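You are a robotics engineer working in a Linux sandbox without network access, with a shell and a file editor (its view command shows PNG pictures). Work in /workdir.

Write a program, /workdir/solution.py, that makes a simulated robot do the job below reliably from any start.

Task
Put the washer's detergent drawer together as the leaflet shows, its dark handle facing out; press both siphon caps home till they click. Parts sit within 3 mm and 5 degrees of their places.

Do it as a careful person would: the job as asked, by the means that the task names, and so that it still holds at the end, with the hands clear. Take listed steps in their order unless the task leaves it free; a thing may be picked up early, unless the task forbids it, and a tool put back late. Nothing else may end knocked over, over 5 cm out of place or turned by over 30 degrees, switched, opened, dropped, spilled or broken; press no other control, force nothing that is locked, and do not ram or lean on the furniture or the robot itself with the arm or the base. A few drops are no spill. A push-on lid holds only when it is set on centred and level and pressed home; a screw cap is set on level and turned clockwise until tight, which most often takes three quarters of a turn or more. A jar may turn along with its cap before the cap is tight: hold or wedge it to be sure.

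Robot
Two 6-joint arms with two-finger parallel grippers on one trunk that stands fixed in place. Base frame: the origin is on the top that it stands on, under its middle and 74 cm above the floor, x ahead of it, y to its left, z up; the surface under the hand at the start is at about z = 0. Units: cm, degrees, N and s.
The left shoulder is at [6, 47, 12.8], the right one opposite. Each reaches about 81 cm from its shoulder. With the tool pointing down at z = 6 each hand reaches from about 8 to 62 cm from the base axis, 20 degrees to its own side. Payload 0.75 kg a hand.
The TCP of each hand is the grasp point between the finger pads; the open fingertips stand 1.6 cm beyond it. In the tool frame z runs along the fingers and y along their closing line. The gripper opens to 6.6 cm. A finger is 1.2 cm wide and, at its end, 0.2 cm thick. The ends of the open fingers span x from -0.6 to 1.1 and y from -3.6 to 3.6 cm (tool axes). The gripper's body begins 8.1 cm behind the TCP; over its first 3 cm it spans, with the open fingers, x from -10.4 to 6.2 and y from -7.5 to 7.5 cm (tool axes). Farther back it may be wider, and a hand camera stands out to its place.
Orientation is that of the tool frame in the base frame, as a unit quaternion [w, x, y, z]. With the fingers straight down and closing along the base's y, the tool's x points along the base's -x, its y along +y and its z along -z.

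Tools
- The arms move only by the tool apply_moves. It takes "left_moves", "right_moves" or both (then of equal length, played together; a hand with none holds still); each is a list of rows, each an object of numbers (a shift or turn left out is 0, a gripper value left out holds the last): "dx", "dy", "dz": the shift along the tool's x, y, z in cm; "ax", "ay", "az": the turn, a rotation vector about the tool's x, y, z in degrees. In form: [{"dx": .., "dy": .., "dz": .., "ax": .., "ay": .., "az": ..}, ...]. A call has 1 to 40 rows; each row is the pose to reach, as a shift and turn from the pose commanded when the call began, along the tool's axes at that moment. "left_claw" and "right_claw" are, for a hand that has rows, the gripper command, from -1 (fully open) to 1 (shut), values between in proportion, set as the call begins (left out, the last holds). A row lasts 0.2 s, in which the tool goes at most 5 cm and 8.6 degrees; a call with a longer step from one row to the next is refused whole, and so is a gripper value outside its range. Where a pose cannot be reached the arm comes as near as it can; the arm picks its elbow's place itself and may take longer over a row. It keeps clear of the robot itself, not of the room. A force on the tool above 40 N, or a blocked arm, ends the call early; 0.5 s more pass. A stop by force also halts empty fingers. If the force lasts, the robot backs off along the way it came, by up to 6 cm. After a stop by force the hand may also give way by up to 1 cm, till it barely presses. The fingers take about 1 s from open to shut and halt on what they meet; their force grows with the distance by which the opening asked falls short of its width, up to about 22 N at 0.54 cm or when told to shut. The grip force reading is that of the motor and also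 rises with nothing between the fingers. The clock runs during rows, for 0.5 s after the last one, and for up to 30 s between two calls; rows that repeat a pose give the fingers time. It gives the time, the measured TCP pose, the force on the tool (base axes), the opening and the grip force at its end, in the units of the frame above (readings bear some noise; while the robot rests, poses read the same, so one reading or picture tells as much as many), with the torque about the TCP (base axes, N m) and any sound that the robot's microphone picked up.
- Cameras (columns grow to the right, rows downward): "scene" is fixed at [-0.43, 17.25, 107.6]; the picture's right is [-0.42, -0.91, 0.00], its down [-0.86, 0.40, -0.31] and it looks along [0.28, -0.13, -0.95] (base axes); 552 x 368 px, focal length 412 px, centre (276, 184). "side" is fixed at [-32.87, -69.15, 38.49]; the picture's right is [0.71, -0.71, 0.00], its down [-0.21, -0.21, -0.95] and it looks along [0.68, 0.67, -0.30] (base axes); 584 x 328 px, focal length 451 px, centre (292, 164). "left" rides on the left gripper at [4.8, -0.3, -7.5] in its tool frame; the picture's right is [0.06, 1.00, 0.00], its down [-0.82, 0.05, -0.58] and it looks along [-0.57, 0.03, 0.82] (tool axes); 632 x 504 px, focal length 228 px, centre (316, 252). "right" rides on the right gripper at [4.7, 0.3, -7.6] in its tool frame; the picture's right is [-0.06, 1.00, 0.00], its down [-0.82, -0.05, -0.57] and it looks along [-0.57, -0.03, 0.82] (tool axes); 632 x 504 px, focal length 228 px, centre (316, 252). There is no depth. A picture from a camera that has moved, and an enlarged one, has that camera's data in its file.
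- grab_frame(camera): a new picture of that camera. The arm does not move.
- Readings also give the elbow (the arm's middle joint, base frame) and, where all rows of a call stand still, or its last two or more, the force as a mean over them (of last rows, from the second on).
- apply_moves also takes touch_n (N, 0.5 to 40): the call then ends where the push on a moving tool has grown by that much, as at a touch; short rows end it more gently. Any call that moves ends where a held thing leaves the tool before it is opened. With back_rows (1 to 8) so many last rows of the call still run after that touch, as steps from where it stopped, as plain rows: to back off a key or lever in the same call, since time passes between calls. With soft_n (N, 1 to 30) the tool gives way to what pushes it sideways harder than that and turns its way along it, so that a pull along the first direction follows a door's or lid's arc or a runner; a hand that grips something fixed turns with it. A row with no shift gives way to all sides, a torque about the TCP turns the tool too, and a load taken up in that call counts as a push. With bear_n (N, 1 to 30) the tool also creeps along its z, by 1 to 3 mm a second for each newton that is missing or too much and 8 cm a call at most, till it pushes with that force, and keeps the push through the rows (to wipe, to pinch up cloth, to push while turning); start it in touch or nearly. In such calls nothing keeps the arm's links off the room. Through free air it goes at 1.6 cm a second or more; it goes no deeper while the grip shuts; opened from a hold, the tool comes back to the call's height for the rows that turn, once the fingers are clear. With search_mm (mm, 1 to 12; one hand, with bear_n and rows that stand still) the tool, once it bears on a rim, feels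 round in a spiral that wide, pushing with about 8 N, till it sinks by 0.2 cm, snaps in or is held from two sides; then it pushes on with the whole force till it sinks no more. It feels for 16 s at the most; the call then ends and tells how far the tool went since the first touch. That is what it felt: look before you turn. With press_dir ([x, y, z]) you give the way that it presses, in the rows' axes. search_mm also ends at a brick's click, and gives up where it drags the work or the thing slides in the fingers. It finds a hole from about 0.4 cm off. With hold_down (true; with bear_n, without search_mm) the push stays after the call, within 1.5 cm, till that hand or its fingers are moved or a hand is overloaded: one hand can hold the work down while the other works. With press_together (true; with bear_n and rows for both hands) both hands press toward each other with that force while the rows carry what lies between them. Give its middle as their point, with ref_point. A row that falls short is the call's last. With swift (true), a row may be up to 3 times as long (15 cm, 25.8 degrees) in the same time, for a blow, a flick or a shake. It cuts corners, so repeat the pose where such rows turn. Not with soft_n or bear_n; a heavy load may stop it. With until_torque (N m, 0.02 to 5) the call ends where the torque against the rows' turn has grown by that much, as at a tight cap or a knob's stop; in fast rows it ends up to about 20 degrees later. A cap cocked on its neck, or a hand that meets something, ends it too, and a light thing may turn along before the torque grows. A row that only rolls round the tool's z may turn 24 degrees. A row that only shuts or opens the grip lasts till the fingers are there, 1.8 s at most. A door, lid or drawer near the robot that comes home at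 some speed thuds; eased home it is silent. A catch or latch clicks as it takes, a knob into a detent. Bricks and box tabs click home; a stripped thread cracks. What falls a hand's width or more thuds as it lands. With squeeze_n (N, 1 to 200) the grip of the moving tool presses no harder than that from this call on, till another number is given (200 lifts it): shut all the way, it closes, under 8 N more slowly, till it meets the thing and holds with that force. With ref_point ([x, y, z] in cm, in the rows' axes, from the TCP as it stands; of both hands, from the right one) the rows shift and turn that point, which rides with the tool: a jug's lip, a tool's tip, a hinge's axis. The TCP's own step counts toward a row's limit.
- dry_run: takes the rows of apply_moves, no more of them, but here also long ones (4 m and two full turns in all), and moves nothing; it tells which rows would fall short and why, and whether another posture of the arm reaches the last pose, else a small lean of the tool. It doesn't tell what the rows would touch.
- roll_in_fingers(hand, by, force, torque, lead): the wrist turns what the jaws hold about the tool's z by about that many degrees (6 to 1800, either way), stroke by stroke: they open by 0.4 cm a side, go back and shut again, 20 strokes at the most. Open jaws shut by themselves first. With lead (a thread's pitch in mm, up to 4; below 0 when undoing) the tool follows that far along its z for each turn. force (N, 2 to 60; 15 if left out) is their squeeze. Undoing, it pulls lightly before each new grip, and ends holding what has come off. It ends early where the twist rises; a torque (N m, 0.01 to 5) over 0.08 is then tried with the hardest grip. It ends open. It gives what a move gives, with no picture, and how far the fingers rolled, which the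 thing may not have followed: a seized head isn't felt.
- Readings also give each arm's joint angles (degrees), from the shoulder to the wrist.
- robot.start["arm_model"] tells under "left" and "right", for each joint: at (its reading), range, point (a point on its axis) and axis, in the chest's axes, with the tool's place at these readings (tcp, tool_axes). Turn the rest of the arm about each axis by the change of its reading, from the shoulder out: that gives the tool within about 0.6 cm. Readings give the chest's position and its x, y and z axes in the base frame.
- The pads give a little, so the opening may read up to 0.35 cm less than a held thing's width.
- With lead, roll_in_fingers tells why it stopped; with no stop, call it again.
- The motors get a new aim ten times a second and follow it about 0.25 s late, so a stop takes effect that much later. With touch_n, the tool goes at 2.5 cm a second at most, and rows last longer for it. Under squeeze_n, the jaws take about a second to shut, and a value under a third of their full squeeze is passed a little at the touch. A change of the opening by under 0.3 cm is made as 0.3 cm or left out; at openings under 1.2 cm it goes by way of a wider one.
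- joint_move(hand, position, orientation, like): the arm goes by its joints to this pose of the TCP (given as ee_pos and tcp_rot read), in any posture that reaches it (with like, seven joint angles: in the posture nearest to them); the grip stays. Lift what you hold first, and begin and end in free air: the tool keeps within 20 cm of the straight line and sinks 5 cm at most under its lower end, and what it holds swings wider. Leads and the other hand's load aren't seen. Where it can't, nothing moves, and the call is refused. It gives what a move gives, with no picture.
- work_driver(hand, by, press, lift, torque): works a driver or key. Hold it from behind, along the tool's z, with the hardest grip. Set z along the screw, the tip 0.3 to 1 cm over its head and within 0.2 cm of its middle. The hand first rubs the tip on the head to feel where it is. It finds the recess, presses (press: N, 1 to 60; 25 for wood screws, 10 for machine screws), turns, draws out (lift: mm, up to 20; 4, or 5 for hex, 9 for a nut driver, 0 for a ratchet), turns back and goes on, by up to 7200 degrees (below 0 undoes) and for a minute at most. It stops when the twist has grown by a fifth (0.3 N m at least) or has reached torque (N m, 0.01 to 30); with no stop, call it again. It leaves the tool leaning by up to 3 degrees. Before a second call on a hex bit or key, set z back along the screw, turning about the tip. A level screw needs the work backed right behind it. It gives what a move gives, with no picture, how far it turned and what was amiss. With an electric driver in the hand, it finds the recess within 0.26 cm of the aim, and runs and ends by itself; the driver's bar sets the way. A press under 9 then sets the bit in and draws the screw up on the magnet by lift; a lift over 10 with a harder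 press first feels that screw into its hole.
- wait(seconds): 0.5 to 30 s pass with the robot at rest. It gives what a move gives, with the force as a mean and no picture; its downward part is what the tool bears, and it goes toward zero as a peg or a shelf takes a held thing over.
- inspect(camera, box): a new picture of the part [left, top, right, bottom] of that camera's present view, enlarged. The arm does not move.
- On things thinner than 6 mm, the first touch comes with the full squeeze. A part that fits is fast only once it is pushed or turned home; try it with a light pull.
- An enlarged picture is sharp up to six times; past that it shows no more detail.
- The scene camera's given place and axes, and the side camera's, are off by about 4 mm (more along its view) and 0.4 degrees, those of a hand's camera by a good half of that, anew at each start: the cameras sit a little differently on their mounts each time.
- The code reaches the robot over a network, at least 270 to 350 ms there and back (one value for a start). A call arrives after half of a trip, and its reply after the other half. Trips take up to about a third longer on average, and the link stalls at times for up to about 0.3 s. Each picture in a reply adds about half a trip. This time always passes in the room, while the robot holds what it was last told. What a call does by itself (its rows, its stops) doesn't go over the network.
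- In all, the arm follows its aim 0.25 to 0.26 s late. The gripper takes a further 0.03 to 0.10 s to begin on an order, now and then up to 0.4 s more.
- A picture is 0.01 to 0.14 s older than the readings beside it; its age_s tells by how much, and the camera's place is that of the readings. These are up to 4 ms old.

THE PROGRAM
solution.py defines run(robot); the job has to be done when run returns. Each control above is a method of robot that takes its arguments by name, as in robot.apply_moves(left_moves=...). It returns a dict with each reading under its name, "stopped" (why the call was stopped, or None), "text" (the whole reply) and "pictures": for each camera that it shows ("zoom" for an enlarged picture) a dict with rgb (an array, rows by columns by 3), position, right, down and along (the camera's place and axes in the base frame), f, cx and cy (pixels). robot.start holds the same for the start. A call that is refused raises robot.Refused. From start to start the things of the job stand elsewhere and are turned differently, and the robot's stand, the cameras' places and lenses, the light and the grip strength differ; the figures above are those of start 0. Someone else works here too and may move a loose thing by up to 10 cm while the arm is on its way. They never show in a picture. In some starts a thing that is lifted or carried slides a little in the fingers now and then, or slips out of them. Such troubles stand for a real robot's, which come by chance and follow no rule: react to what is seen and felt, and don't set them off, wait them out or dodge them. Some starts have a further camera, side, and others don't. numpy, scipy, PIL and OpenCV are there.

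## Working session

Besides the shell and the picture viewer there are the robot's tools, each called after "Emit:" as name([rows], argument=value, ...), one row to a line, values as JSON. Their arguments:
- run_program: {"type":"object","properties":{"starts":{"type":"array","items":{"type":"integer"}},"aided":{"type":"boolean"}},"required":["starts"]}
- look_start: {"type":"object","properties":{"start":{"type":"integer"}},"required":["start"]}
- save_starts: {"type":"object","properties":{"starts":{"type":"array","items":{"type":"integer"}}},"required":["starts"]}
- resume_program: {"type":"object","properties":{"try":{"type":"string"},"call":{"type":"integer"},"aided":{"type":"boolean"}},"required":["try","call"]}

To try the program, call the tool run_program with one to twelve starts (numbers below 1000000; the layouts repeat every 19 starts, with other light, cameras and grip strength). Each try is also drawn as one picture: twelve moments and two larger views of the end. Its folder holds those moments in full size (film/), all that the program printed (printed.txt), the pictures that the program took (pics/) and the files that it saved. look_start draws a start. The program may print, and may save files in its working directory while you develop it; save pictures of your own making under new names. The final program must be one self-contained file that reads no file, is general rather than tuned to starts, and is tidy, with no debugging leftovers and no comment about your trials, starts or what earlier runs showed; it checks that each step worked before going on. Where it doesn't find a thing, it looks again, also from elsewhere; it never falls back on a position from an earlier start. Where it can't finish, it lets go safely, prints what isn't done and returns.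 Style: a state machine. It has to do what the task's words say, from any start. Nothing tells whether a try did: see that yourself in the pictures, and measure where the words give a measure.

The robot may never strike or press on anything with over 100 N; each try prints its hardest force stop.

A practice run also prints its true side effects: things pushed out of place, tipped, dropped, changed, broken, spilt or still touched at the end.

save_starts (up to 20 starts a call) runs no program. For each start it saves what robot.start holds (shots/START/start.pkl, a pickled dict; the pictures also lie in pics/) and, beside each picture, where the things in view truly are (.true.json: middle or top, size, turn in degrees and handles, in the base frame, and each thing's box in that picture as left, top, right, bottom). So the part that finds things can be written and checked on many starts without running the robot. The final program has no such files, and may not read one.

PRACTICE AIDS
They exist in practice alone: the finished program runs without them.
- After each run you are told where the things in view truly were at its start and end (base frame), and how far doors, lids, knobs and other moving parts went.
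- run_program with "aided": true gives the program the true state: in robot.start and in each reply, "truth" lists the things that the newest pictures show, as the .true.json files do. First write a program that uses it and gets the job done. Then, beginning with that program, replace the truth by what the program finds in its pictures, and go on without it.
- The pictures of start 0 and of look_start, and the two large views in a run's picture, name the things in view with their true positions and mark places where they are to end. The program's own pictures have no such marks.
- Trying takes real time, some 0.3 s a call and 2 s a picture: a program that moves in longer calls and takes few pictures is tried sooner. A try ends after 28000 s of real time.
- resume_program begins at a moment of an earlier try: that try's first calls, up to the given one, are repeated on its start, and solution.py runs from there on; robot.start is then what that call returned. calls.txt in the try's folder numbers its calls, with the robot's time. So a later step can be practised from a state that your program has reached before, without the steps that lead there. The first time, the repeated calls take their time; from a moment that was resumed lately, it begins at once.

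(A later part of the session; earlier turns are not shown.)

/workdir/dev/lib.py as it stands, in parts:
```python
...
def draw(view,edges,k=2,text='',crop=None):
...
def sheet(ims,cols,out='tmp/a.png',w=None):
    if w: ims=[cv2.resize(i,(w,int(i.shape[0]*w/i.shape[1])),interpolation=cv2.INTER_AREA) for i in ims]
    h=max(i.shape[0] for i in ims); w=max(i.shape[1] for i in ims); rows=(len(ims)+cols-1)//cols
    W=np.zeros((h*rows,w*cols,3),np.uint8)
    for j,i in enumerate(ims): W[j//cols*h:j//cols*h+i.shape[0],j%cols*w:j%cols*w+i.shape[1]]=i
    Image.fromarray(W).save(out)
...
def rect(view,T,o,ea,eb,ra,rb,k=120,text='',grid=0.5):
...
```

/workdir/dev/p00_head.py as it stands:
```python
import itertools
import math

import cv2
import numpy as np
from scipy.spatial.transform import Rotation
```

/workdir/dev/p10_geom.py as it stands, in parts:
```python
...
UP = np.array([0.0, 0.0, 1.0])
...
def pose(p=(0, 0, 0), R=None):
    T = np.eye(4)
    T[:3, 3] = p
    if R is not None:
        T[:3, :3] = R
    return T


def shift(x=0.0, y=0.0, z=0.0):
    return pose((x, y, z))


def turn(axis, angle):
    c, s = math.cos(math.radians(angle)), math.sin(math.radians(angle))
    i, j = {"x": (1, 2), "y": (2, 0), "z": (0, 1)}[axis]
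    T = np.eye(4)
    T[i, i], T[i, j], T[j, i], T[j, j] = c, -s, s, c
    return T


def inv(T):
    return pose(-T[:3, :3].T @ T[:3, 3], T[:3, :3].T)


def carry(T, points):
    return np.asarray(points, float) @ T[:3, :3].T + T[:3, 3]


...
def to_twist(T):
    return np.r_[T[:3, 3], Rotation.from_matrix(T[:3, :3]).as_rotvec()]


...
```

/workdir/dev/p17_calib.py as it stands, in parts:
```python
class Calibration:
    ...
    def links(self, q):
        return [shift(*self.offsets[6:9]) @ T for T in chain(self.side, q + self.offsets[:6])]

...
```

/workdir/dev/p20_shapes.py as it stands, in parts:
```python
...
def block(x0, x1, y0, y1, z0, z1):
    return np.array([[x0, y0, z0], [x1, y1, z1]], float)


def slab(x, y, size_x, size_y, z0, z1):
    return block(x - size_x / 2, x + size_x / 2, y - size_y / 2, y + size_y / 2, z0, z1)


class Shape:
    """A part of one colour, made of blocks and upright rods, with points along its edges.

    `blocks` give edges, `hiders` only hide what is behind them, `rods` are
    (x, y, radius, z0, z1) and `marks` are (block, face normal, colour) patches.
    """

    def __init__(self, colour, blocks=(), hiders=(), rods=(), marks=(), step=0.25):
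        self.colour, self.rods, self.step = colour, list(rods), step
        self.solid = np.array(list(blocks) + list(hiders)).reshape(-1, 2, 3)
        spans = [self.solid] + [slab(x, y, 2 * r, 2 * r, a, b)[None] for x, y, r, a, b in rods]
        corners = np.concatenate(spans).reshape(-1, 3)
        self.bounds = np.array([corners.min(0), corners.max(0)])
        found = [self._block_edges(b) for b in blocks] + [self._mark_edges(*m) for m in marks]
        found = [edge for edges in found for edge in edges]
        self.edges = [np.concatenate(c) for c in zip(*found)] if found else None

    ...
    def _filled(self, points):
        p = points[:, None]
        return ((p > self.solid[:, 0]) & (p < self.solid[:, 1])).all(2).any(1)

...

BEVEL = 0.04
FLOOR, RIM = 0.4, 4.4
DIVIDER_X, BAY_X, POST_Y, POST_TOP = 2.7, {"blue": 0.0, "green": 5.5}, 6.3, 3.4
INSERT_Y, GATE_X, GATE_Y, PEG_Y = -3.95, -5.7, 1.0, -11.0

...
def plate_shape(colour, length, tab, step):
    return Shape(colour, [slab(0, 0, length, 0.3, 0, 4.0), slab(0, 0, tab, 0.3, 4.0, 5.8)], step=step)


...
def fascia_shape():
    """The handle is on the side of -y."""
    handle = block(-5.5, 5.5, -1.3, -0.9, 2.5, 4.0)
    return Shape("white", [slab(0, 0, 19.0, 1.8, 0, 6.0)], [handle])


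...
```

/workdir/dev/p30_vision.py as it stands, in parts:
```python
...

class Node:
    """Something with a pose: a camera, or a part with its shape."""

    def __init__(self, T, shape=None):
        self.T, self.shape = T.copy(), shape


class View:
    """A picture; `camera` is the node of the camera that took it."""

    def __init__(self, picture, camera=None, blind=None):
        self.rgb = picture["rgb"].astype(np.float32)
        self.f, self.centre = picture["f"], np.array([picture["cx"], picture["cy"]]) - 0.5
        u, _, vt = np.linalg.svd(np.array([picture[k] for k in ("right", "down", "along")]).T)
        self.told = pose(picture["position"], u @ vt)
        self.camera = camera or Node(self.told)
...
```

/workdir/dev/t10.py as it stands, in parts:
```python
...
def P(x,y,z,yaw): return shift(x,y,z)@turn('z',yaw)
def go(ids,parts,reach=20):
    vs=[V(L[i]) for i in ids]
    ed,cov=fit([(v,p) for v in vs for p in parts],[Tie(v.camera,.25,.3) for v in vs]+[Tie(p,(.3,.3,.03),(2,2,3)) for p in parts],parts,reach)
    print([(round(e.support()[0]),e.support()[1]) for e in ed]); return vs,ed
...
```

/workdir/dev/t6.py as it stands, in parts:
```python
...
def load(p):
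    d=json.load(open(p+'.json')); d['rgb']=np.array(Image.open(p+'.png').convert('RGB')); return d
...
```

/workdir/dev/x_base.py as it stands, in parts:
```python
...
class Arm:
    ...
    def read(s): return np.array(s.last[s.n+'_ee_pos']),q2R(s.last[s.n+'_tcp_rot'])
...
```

View /workdir/tmp/a.png

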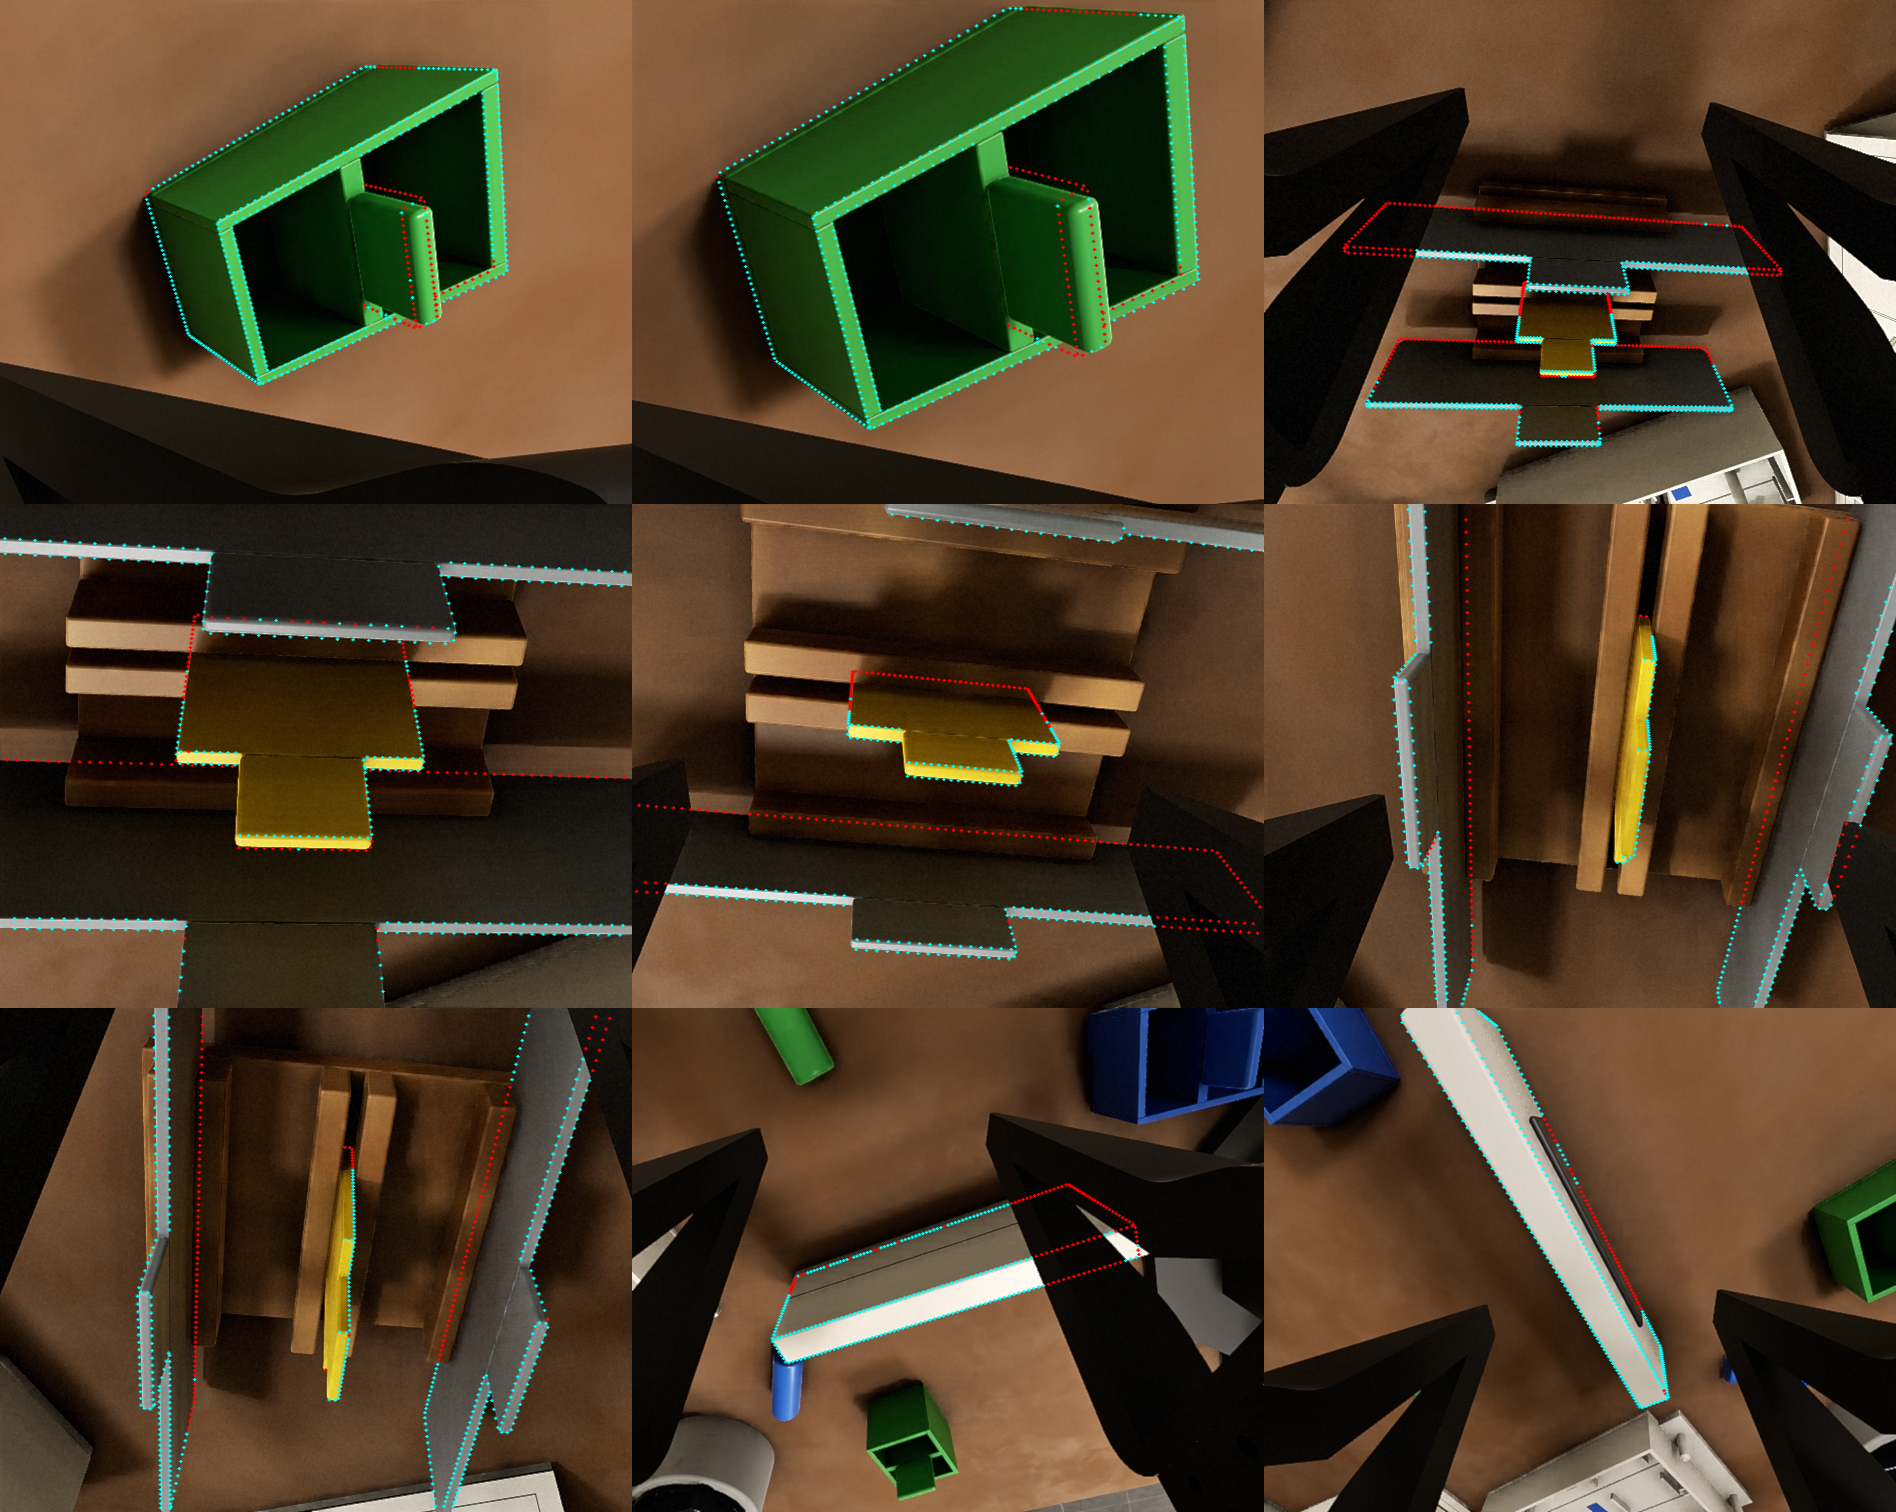

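```bash
cd /workdir; cat > dev/t11.py <<'E'
from t10 import *
def ins_shape(h,w,t,tl,tt):
    walls=[slab(x,0,w,5.4,0,h) for x in (-2.45+w/2,2.45-w/2)]+[slab(0,y,4.9-2*w,w,0,h) for y in (-2.7+w/2,2.7-w/2)]
    return Shape('green',walls+[slab(0,0,tl,tt,h,t)],[slab(0,0,4.4,4.9,0,0.3),slab(0,0,4.4,0.4,0,h)],step=.15)
for h,w,t,tl,tt in [(4,.25,5.8,3,.4),(4,.25,5.8,2.6,.4),(3.8,.25,5.8,2.6,.4),(3.9,.25,5.8,2.6,.4),(3.8,.25,5.8,2.8,.4),(3.8,.2,5.8,2.6,.4),(3.6,.25,5.8,2.6,.4),(3.8,.25,5.8,2.4,.4),(3.8,.3,5.8,2.6,.4)]:
    ins=Node(P(-1.2,-17.5,0,96),ins_shape(h,w,t,tl,tt)); print(h,w,t,tl,tt,end=' '); vs,ed=go([9,10,13],[ins])
ins=Node(P(-1.2,-17.5,0,96),ins_shape(3.8,.25,5.8,2.6,.4)); vs,ed=go([9,10,13],[ins]); ims=[draw(vs[2],ed,1)]
pl=[Node(P(24.3,27,.8,-20),plate_shape('grey',19.2,4,.25)),Node(P(21.2,18.5,.8,-20),plate_shape('grey',19.2,4,.25)),Node(P(22.75,22.75,.8,-20),plate_shape('yellow',4.8,2.4,.15))]
vs,ed=go([18,19,21,23,25],pl,12)
for p in pl: print(to_twist(inv(pl[2].T)@p.T)*[1,1,1,57,57,57])
ims.append(rect(vs[0],pl[1].T,[0,.15,0],[1,0,0],[0,0,1],(-10.5,-6.5),(-1,2.5),k=140))
ims.append(rect(vs[2],pl[2].T,[0,0,1.4],[1,0,0],[0,1,0],(-6,6),(-5,5),k=50))
ims.append(rect(vs[3],pl[2].T,[0,0,1.4],[0,1,0],[1,0,0],(-6.5,6.5),(-6,4),k=48))
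fa=Node(P(13.5,-24.5,0,-90)@shift(0,.2),fascia_shape()); vs,ed=go([5,7],[fa],12); print(fa.T)
L5=pickle.load(open('runs/005_start1/log.pkl','rb'))
ims+=[L5[i]['pic']['rgb'] for i in (18,20,21,22,16)]
sheet(ims,3)
E
python dev/t11.py
```

```text
4 0.25 5.8 3 0.4 [(371, 438), (360, 438), (346, 438)]
4 0.25 5.8 2.6 0.4 [(389, 434), (380, 434), (368, 434)]
3.8 0.25 5.8 2.6 0.4 [(419, 430), (424, 430), (426, 430)]
3.9 0.25 5.8 2.6 0.4 [(422, 433), (429, 433), (426, 432)]
3.8 0.25 5.8 2.8 0.4 [(423, 434), (416, 434), (393, 433)]
3.8 0.2 5.8 2.6 0.4 [(388, 443), (320, 443), (321, 443)]
3.6 0.25 5.8 2.6 0.4 [(386, 428), (383, 428), (380, 428)]
3.8 0.25 5.8 2.4 0.4 [(412, 430), (400, 430), (394, 429)]
3.8 0.3 5.8 2.6 0.4 [(422, 430), (427, 430), (427, 430)]
[(419, 430), (424, 430), (426, 430)]
[(138, 283), (183, 270), (81, 133), (97, 106), (82, 135), (84, 133), (29, 29), (110, 227), (97, 167), (103, 162), (115, 175), (59, 61), (179, 237), (163, 232), (61, 72)]
[-0.01  4.55 -0.   -0.09  0.01 -0.01]
[ 0.02 -4.55  0.    0.27 -0.02  0.03]
[0. 0. 0. 0. 0. 0.]
[(197, 290), (228, 267)]
[[ -0.01   1.     0.02  13.29]
 [ -1.    -0.01  -0.   -24.29]
 [ -0.    -0.02   1.    -0.02]
 [  0.     0.     0.     1.  ]]
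```

View /workdir/tmp/a.png

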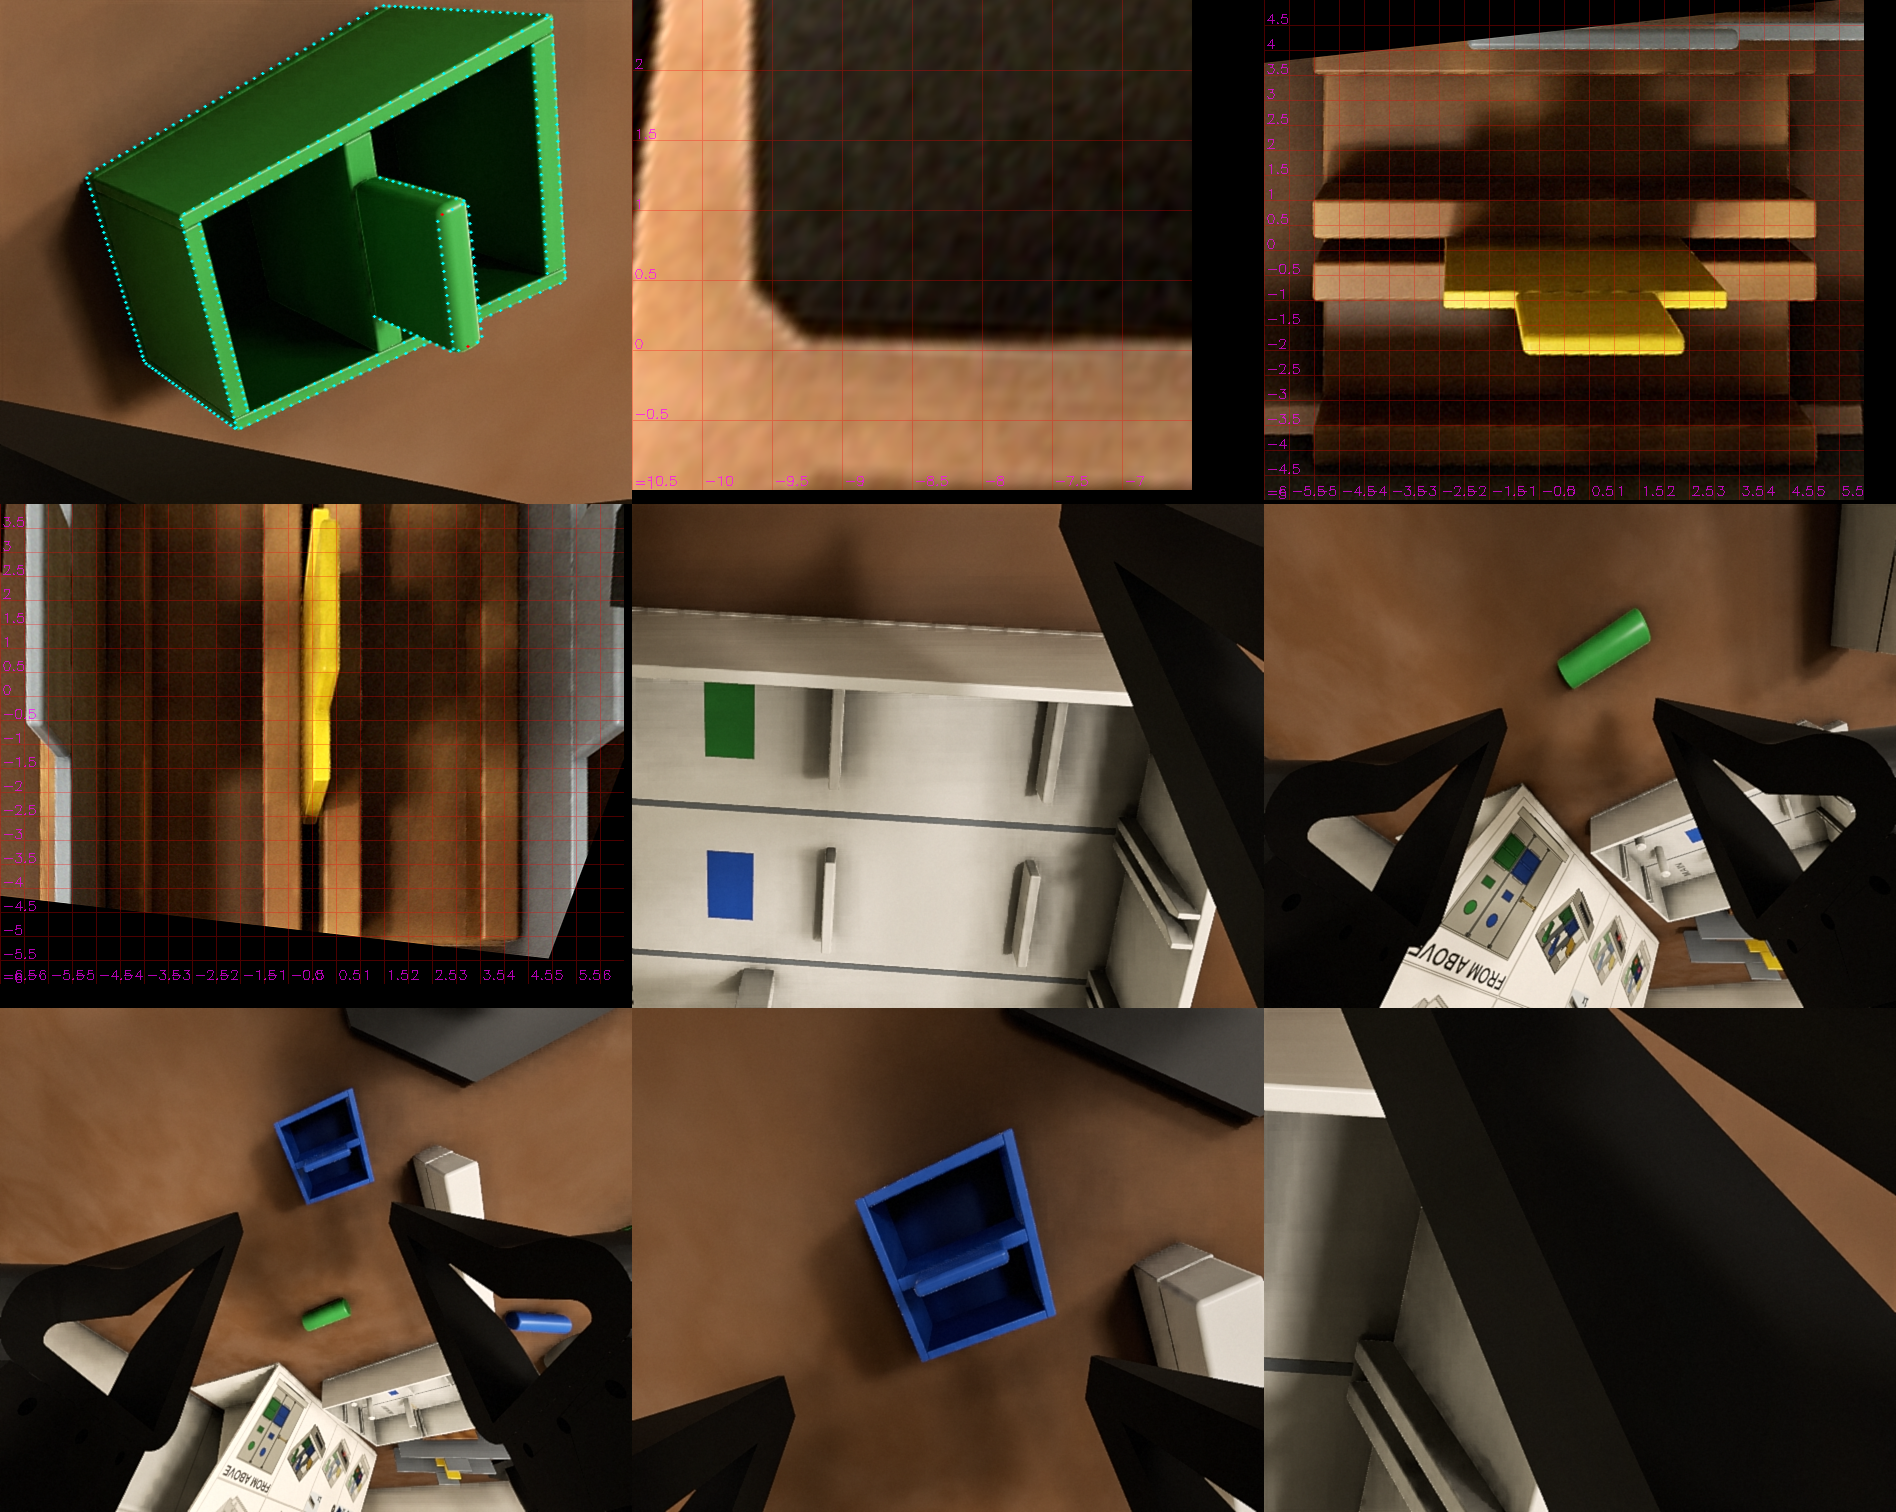

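```bash
cd /workdir; python - <<'E'
s=open('dev/p20_shapes.py').read()
i=s.index("BEVEL = 0.04")
s=s[:i].rstrip()+"\n"
s=s.replace('''class Shape:''','''BEVEL = 0.04


class Shape:''').replace('''        spans = [self.solid] + [slab(x, y, 2 * r, 2 * r, a, b)[None] for x, y, r, a, b in rods]
        corners = np.concatenate(spans).reshape(-1, 3)
        self.bounds = np.array([corners.min(0), corners.max(0)])
''','''        self.boxes = np.array(list(self.solid) + [slab(x, y, 2 * r, 2 * r, a, b) for x, y, r, a, b in rods])
        self.bounds = np.array([self.boxes[:, 0].min(0), self.boxes[:, 1].max(0)])
        self.middle = self.bounds.mean(0)
        rims = [[x + r * math.cos(a), y + r * math.sin(a), z] for x, y, r, *ends in rods for z in ends
                for a in np.arange(8) * math.pi / 4]
        self.corners = np.array([c for box in self.solid for c in itertools.product(*box.T)] + rims)
''')
open('dev/p20_shapes.py','w').write(s)
E
cat > dev/p25_things.py <<'E'
# ----------------------------------------------------------------------------
# The things of the job
# ----------------------------------------------------------------------------

FLOOR, RIM, LEDGE = 0.4, 4.4, 0.6
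DIVIDER_X, BAY_X = 2.7, {"blue": 0.0, "green": 5.5}
POST_Y, POST_TOP, INSERT_Y, GATE_X, GATE_Y, PEG_Y, PEG_TOP = 6.3, 3.5, -4.0, -5.75, 1.0, -10.95, 3.2
CAP_RADIUS, CAP_LENGTH = 1.05, 5.6
HOLDER_FLOOR, HOLDER_PITCH = 0.8, 4.5
LEAFLET_LEAN, LEAFLET_DEPTH = 30.0, 19.0
FINGERTIP, FULL_OPENING = 1.6, 6.6
HALF_TURN = turn("z", 180)


def tool_down(yaw, lean=0.0):
    """The tool pointing down; a lean moves the wrist toward `yaw` and raises the camera's side."""
    return turn("z", yaw) @ turn("y", 180 + lean)


def with_tip_at(tip, attitude):
    return pose(tip) @ attitude @ shift(z=-FINGERTIP)


def top_grips(x, z, leans):
    """Grips across a part's y, with the lower corner of the fingertips at the height z."""
    return [with_tip_at((x, 0, z + 0.6 * abs(math.sin(math.radians(lean)))), tool_down(yaw, lean))
            for lean in leans for yaw in (0, 180)]


class Node:
    """Something with a pose: a camera, or a thing."""

    def __init__(self, T=None):
        self.T = None if T is None else T.copy()


class Thing(Node):
    """Something on the table. Its pose is None while it is not known.

    `rest` is its pose when it rests at the origin, `twins` are the turns that
    leave it alike, and `backward` is the turn that leaves only its outline alike.
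    """

    def __init__(self, name, shape, rest=np.eye(4), twins=(np.eye(4),), backward=None):
        super().__init__()
        self.name, self.shape, self.rest, self.twins, self.backward = name, shape, rest, twins, backward

    def middle(self):
        return carry(self.T, self.shape.middle)


class Part(Thing):
    """A thing that goes into the drawer.

    `seat` is its place in the drawer's frame and `entry` the height above it at
    which it first meets the drawer. `grips` are tool poses in its own frame that
    close on its `width`. Dark `spots`, beside lighter `ground`, show which way round it lies.
    """

    def __init__(self, name, shape, seat, entry, grips, width, spots=None, ground=None, **more):
        super().__init__(name, shape, **more)
        self.seat, self.entry, self.grips, self.width = seat, entry, grips, width
        self.spots, self.ground = spots, ground
        self.opening = min(FULL_OPENING, width + 2.6)
        (x0, y0, _), (x1, y1, _) = shape.bounds
        self.feet = np.array([[x0, 0, 0], [x1, 0, 0], [0, y0, 0], [0, y1, 0]])


def make_drawer():
    """Origin under the middle of the tub; y runs from the front to the back."""
    tub = [block(-8.5, -8.2, -10, 10, 0, RIM), block(8.2, 8.5, -10, 10, 0, RIM),
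           block(-8.2, 8.2, -10, -9.7, 0, RIM), block(-8.2, 8.2, 9.7, 10, 0, RIM),
           block(-7, 7, -12.1, -10, 0, LEDGE)]
    hiders = [block(-8.2, 8.2, -9.7, 9.7, 0, FLOOR), slab(-3.4, GATE_Y, 0.8, 1.0, 0, RIM),
              slab(-7.9, GATE_Y, 0.6, 1.0, 0, RIM)]
    hiders += [slab(x, y, 1.0, 0.6, 0, RIM - 0.05) for x in (-DIVIDER_X, DIVIDER_X) for y in (-9.4, 9.4)]
    hiders += [slab(x, POST_Y, 1.0, 1.0, 0, POST_TOP) for x in BAY_X.values()]
    hiders += [slab(x, INSERT_Y + y, 3.2, 0.3, 0, 1.2) for x in BAY_X.values() for y in (-2.9, 2.9)]
    hiders += [slab(x, PEG_Y, 0.9, 0.9, 0, PEG_TOP) for x in (-5, 5)]
    marks = [(slab(x, 1.9, 2.4, 1.4, 0, FLOOR + 0.02), UP, colour) for colour, x in BAY_X.items()]
    marks += [(slab(x, 0, 0.23, 17.6, 0, FLOOR + 0.02), UP, "line") for x in (-DIVIDER_X, DIVIDER_X)]
    return Thing("drawer", Shape("white", tub, hiders, marks=marks, step=0.3), backward=HALF_TURN)


def make_leaflet():
    """A sheet that leans back toward its y."""
    shape = Shape("white", [block(-21, 21, 0, 0.2, 0, 30.4)], step=0.6)
    return Thing("leaflet", shape, rest=turn("x", -LEAFLET_LEAN))


def make_holder():
    bars = [slab(0, y + side, 10, 0.8, 0, 2.2) for y in (-HOLDER_PITCH, 0, HOLDER_PITCH) for side in (-0.6, 0.6)]
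    return Thing("holder", Shape("wood", hiders=[slab(0, 0, 10, 12, 0, HOLDER_FLOOR)] + bars))


def make_plate(name, colour, length, tab, seat):
    cuts = [slab(x, 0, 0.8, 0.4, -0.02, 0.4) for x in (-length / 2 + 0.05, length / 2 - 0.05)]
    shape = Shape(colour, [slab(0, 0, length, 0.3, 0, 4.0), slab(0, 0, tab, 0.3, 4.0, 5.8)],
                  step=0.25 if length > 10 else 0.12, blanks=cuts)
    grips = top_grips(0, 4.0, (0, -12, 12, -24, 24, -36, 36))
    return Part(name, shape, seat, RIM - FLOOR, grips, 0.3, rest=shift(z=HOLDER_FLOOR), twins=(np.eye(4), HALF_TURN))


def make_insert(name, colour):
    walls = [slab(x, 0, 0.28, 5.4, 0, 3.8) for x in (-2.31, 2.31)]
    walls += [slab(0, y, 4.34, 0.28, 0, 3.8) for y in (-2.56, 2.56)]
    hiders = [slab(0, 0, 4.4, 4.9, 0, 0.3), slab(0, 0, 4.4, 0.4, 0, 3.8)]
    shape = Shape(colour, walls + [slab(0, 0, 2.6, 0.4, 3.8, 5.8)], hiders, step=0.15)
    grips = top_grips(0, 4.2, (0, -12, 12, -24, 24, -36, 36, -46, 46, -55, 55))
    seat = shift(BAY_X[colour], INSERT_Y, FLOOR)
    return Part(name, shape, seat, RIM - FLOOR, grips, 0.4, twins=(np.eye(4), HALF_TURN))


def make_fascia():
    """The handle is on the side of -y."""
    shape = Shape("white", [slab(0, 0, 19.0, 1.8, 0, 6.0)], [block(-5.5, 5.5, -1.3, -0.9, 3.0, 4.4)])
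    grips = top_grips(0, 4.3, (0, -12, 12, -24, 24, -36, 36, -46, 46))
    along = np.arange(-4.5, 5, 1.0)
    spots = np.array([[x, y, z] for x in along for y, z in ((-1.32, 3.7), (-1.1, 4.42))])
    ground = np.array([[x, y, z] for x in along for y, z in ((-0.92, 5.3), (0, 6.02))])
    return Part("fascia", shape, shift(0, PEG_Y, LEDGE), RIM - LEDGE, grips, 1.8, spots, ground, backward=HALF_TURN)


def make_cap(colour):
    """Origin in the middle of the mouth; z runs to the closed end, and x down when it lies."""
    shape = Shape(colour, rods=[(0, 0, CAP_RADIUS, 0, CAP_LENGTH)], step=0.2)
    grips = [pose((0, 0, 4.3 if slant < 60 else 2.8)) @ tool_down(yaw, lean) @ shift(z=0.6 - FINGERTIP)
             for slant in (40, 47, 54, 70, 90, 110, 130) for yaw, lean in ((0, -slant), (180, slant))]
    ring = np.array([[math.cos(a), math.sin(a), 0.0] for a in np.arange(12) * math.pi / 6])
    return Part(f"{colour} cap", shape, shift(BAY_X[colour], POST_Y, FLOOR), POST_TOP - FLOOR, grips, 2 * CAP_RADIUS,
                0.25 * ring - 0.02 * UP, 0.83 * ring - 0.02 * UP, rest=shift(-CAP_LENGTH / 2, 0, CAP_RADIUS) @ turn("y", 90),
                twins=[turn("z", a) for a in range(0, 360, 15)], backward=shift(z=CAP_LENGTH) @ turn("x", 180))


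def make_parts():
    """The parts in the order of the leaflet."""
    dividers = [make_plate(f"{name} divider", "grey", 19.2, 4.0, shift(x, 0, FLOOR) @ turn("z", 90))
                for name, x in (("right", DIVIDER_X), ("left", -DIVIDER_X))]
    gate = make_plate("gate", "yellow", 4.8, 2.4, shift(GATE_X, GATE_Y, FLOOR))
    inserts = [make_insert("softener insert", "blue"), make_insert("bleach insert", "green")]
    return [make_cap("blue"), make_cap("green"), *dividers, gate, *inserts, make_fascia()]
E
python - <<'E'
s=open('/workdir/dev/p20_shapes.py').read()
s=s.replace('''    `blocks` give edges, `hiders` only hide what is behind them, `rods` are
    (x, y, radius, z0, z1) and `marks` are (block, face normal, colour) patches.''','''    `blocks` give edges except within `blanks`, `hiders` only hide what is behind them,
    `rods` are (x, y, radius, z0, z1) and `marks` are (block, face normal, colour) patches.''')
s=s.replace("rods=(), marks=(), step=0.25):\n        self.colour, self.rods, self.step = colour, list(rods), step\n","rods=(), marks=(), blanks=(), step=0.25):\n        self.colour, self.rods, self.step, self.blanks = colour, list(rods), step, list(blanks)\n")
s=s.replace('''        p = points[:, None]
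        return ((p > self.solid[:, 0]) & (p < self.solid[:, 1])).all(2).any(1)''','''        p, boxes = points[:, None], np.array(list(self.solid) + self.blanks)
        return ((p > boxes[:, 0]) & (p < boxes[:, 1])).all(2).any(1)''')
open('/workdir/dev/p20_shapes.py','w').write(s)
s=open('/workdir/dev/p30_vision.py').read()
i=s.index("class Node:"); j=s.index("class View:")
open('/workdir/dev/p30_vision.py','w').write(s[:i]+s[j:])
E
cat > dev/p40_room.py <<'E'
# ----------------------------------------------------------------------------
# Keeping clear: the arms are balls (x, y, z, radius), the room is boxes
# ----------------------------------------------------------------------------

# A finger's sections: z, half of the spread along x, y beyond the opening, radius.
FINGER = np.array([[1.35, 0.38, 0.08, 0.24], [0.6, 0.55, 0.28, 0.34], [-0.3, 0.75, 0.5, 0.5], [-1.6, 1.05, 0.95, 0.75],
                   [-3.2, 1.4, 1.4, 1.05], [-5.2, 2.0, 1.65, 1.25], [-7.0, 1.3, 1.65, 1.5]])
FINGER_BALLS = 4 * len(FINGER)
PALM = np.array([[x, y, -9.2, 2.4] for x in (-1.0, 1.0) for y in (-6.2, -3.1, 0, 3.1, 6.2)]
                + [[4.7, 0, -8.3, 2.0], [-8.5, -0.8, -12.2, 3.5], [-8.5, 0.8, -12.2, 3.5], [-4.5, 0, -12.5, 2.6],
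                   [0, 0, -13, 3.8]])
HAND_BALLS = FINGER_BALLS + len(PALM)
WRIST = np.array([[0, 0, -16.5, 4.0], [0, 0, -20, 4.6]])
LOWER_LINK = np.array([[0, 0, z, r] for z, r in ((0, 5.5), (5, 4.5), (10, 4.2), (15, 4.0), (20, 4.6), (25, 4.6))])
UPPER_LINK = np.array([[0, 0, z, 4.8] for z in (14, 20, 26, 30)])
FURNITURE = np.array([block(-50, 150, 66, 80, -10, 150), slab(0, 0, 11, 11, 0, 4.5), block(-50, 2.5, -3, 3, 0, 120)]
                     + [slab(6, y, size, size, 0, top) for y in (-47, 47) for size, top in ((19, 2.5), (12, 8))])


def moved_balls(T, balls):
    return np.c_[carry(T, balls[:, :3]), balls[:, 3]]


@functools.lru_cache(maxsize=64)
def tool_balls(opening):
    fingers = [[sx * x, sy * (y + opening / 2), z, r] for sy in (-1, 1) for z, x, y, r in FINGER for sx in (-1, 1)]
    return np.r_[fingers, PALM, WRIST]


def arm_balls(links, opening):
    """The fingers, the rest of the hand, the wrist and the two links, in that order."""
    base, elbow, _, tool = links
    return np.r_[moved_balls(tool, tool_balls(round(opening, 1))), moved_balls(elbow, LOWER_LINK),
                 moved_balls(base, UPPER_LINK)]


def part_balls(shape, T):
    """Points all over a shape's bounding box."""
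    ticks = [np.linspace(lo, hi, 2 + int((hi - lo) / 2.5)) for lo, hi in shape.bounds.T]
    return moved_balls(T, np.array([[*p, 0.0] for p in itertools.product(*ticks)]))


def ball_gap(some, others):
    return float((cdist(some[:, :3], others[:, :3]) - some[:, 3:] - others[:, 3]).min(initial=np.inf))


class Room:
    """What an arm has to keep clear of: (pose, boxes) groups, and the balls of the other arm."""

    def __init__(self, groups, balls=np.zeros((0, 4))):
        self.groups, self.balls = list(groups), balls
        frames = np.array([inv(T @ pose(box.mean(0)))[:3] for T, boxes in self.groups for box in boxes])
        self.axes, self.origins = frames[:, :, :3].reshape(-1, 3).T, frames[:, :, 3].reshape(-1)
        self.halves = np.array([(box[1] - box[0]) / 2 for _, boxes in self.groups for box in boxes])

    def plus(self, shape, T):
        return Room(self.groups + [(T, shape.boxes)], self.balls)

    def gap(self, balls, table=True):
        """The least distance of these balls from anything."""
        out = np.abs(balls[:, :3] @ self.axes + self.origins).reshape(len(balls), -1, 3) - self.halves
        distance = np.sqrt((np.maximum(out, 0) ** 2).sum(2)) + np.minimum(out.max(2), 0)
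        least = min((distance.min(1) - balls[:, 3]).min(), ball_gap(balls, self.balls) - 1.0)
        return min(least, (balls[:, 2] - balls[:, 3]).min()) if table else least

    def clearance(self, links, opening, load=None):
        """The least gap of an arm, with the balls of its load in the tool's frame, from the room and itself."""
        balls = arm_balls(links, opening)
        if load is not None:
            balls = np.r_[moved_balls(links[3], load), balls]
        rest = len(WRIST) + len(LOWER_LINK) + len(UPPER_LINK)
        own = ball_gap(balls[:-rest - 1], balls[len(WRIST) - rest:-len(UPPER_LINK) - 1])
        own = min(own, ball_gap(balls[:-rest], balls[-len(UPPER_LINK):]))
        return min(self.gap(balls), own + 2.0)
E
sed -i 's/^import itertools/import functools\nimport itertools/; s/^from scipy.spatial.transform/from scipy.spatial.distance import cdist\nfrom scipy.spatial.transform/' dev/p00_head.py
python - <<'E'
import json,glob
d=json.load(open(glob.glob('/workdir/shots/1/pics/*scene.true.json')[0])); print(json.dumps(d)[:900])
E
```

```text
{"time_s": 0.0, "things": [{"name": "detergent drawer body", "centre": [23.5, -0.2, 2.2], "size": [17.0, 22.1, 4.4], "yaw": -81.0, "tilt": 0, "foot_top_z": [0.0, 4.4], "box": [209, 134, 279, 217]}, {"name": "divider wall", "centre": [24.3, 27.0, 3.7], "size": [0.3, 19.2, 5.8], "yaw": -110.0, "tilt": 0, "foot_top_z": [0.8, 6.6], "box": [138, 147, 166, 210]}, {"name": "divider wall", "centre": [21.2, 18.5, 3.7], "size": [0.3, 19.2, 5.8], "yaw": -110.0, "tilt": 0, "foot_top_z": [0.8, 6.6], "box": [167, 155, 194, 218]}, {"name": "liquid gate", "centre": [22.7, 22.8, 3.7], "size": [0.3, 4.8, 5.8], "yaw": -110.0, "tilt": 0, "foot_top_z": [0.8, 6.6], "box": [161, 173, 171, 190]}, {"name": "softener insert", "centre":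 [20.2, -37.7, 2.9], "size": [4.9, 5.4, 5.8], "yaw": -6.0, "tilt": 0, "foot_top_z": [0.0, 5.8], "box": [360, 168, 382, 188]}, {"name": "bleach insert", "centre": [-1.2, -17.5, 2.9],
```

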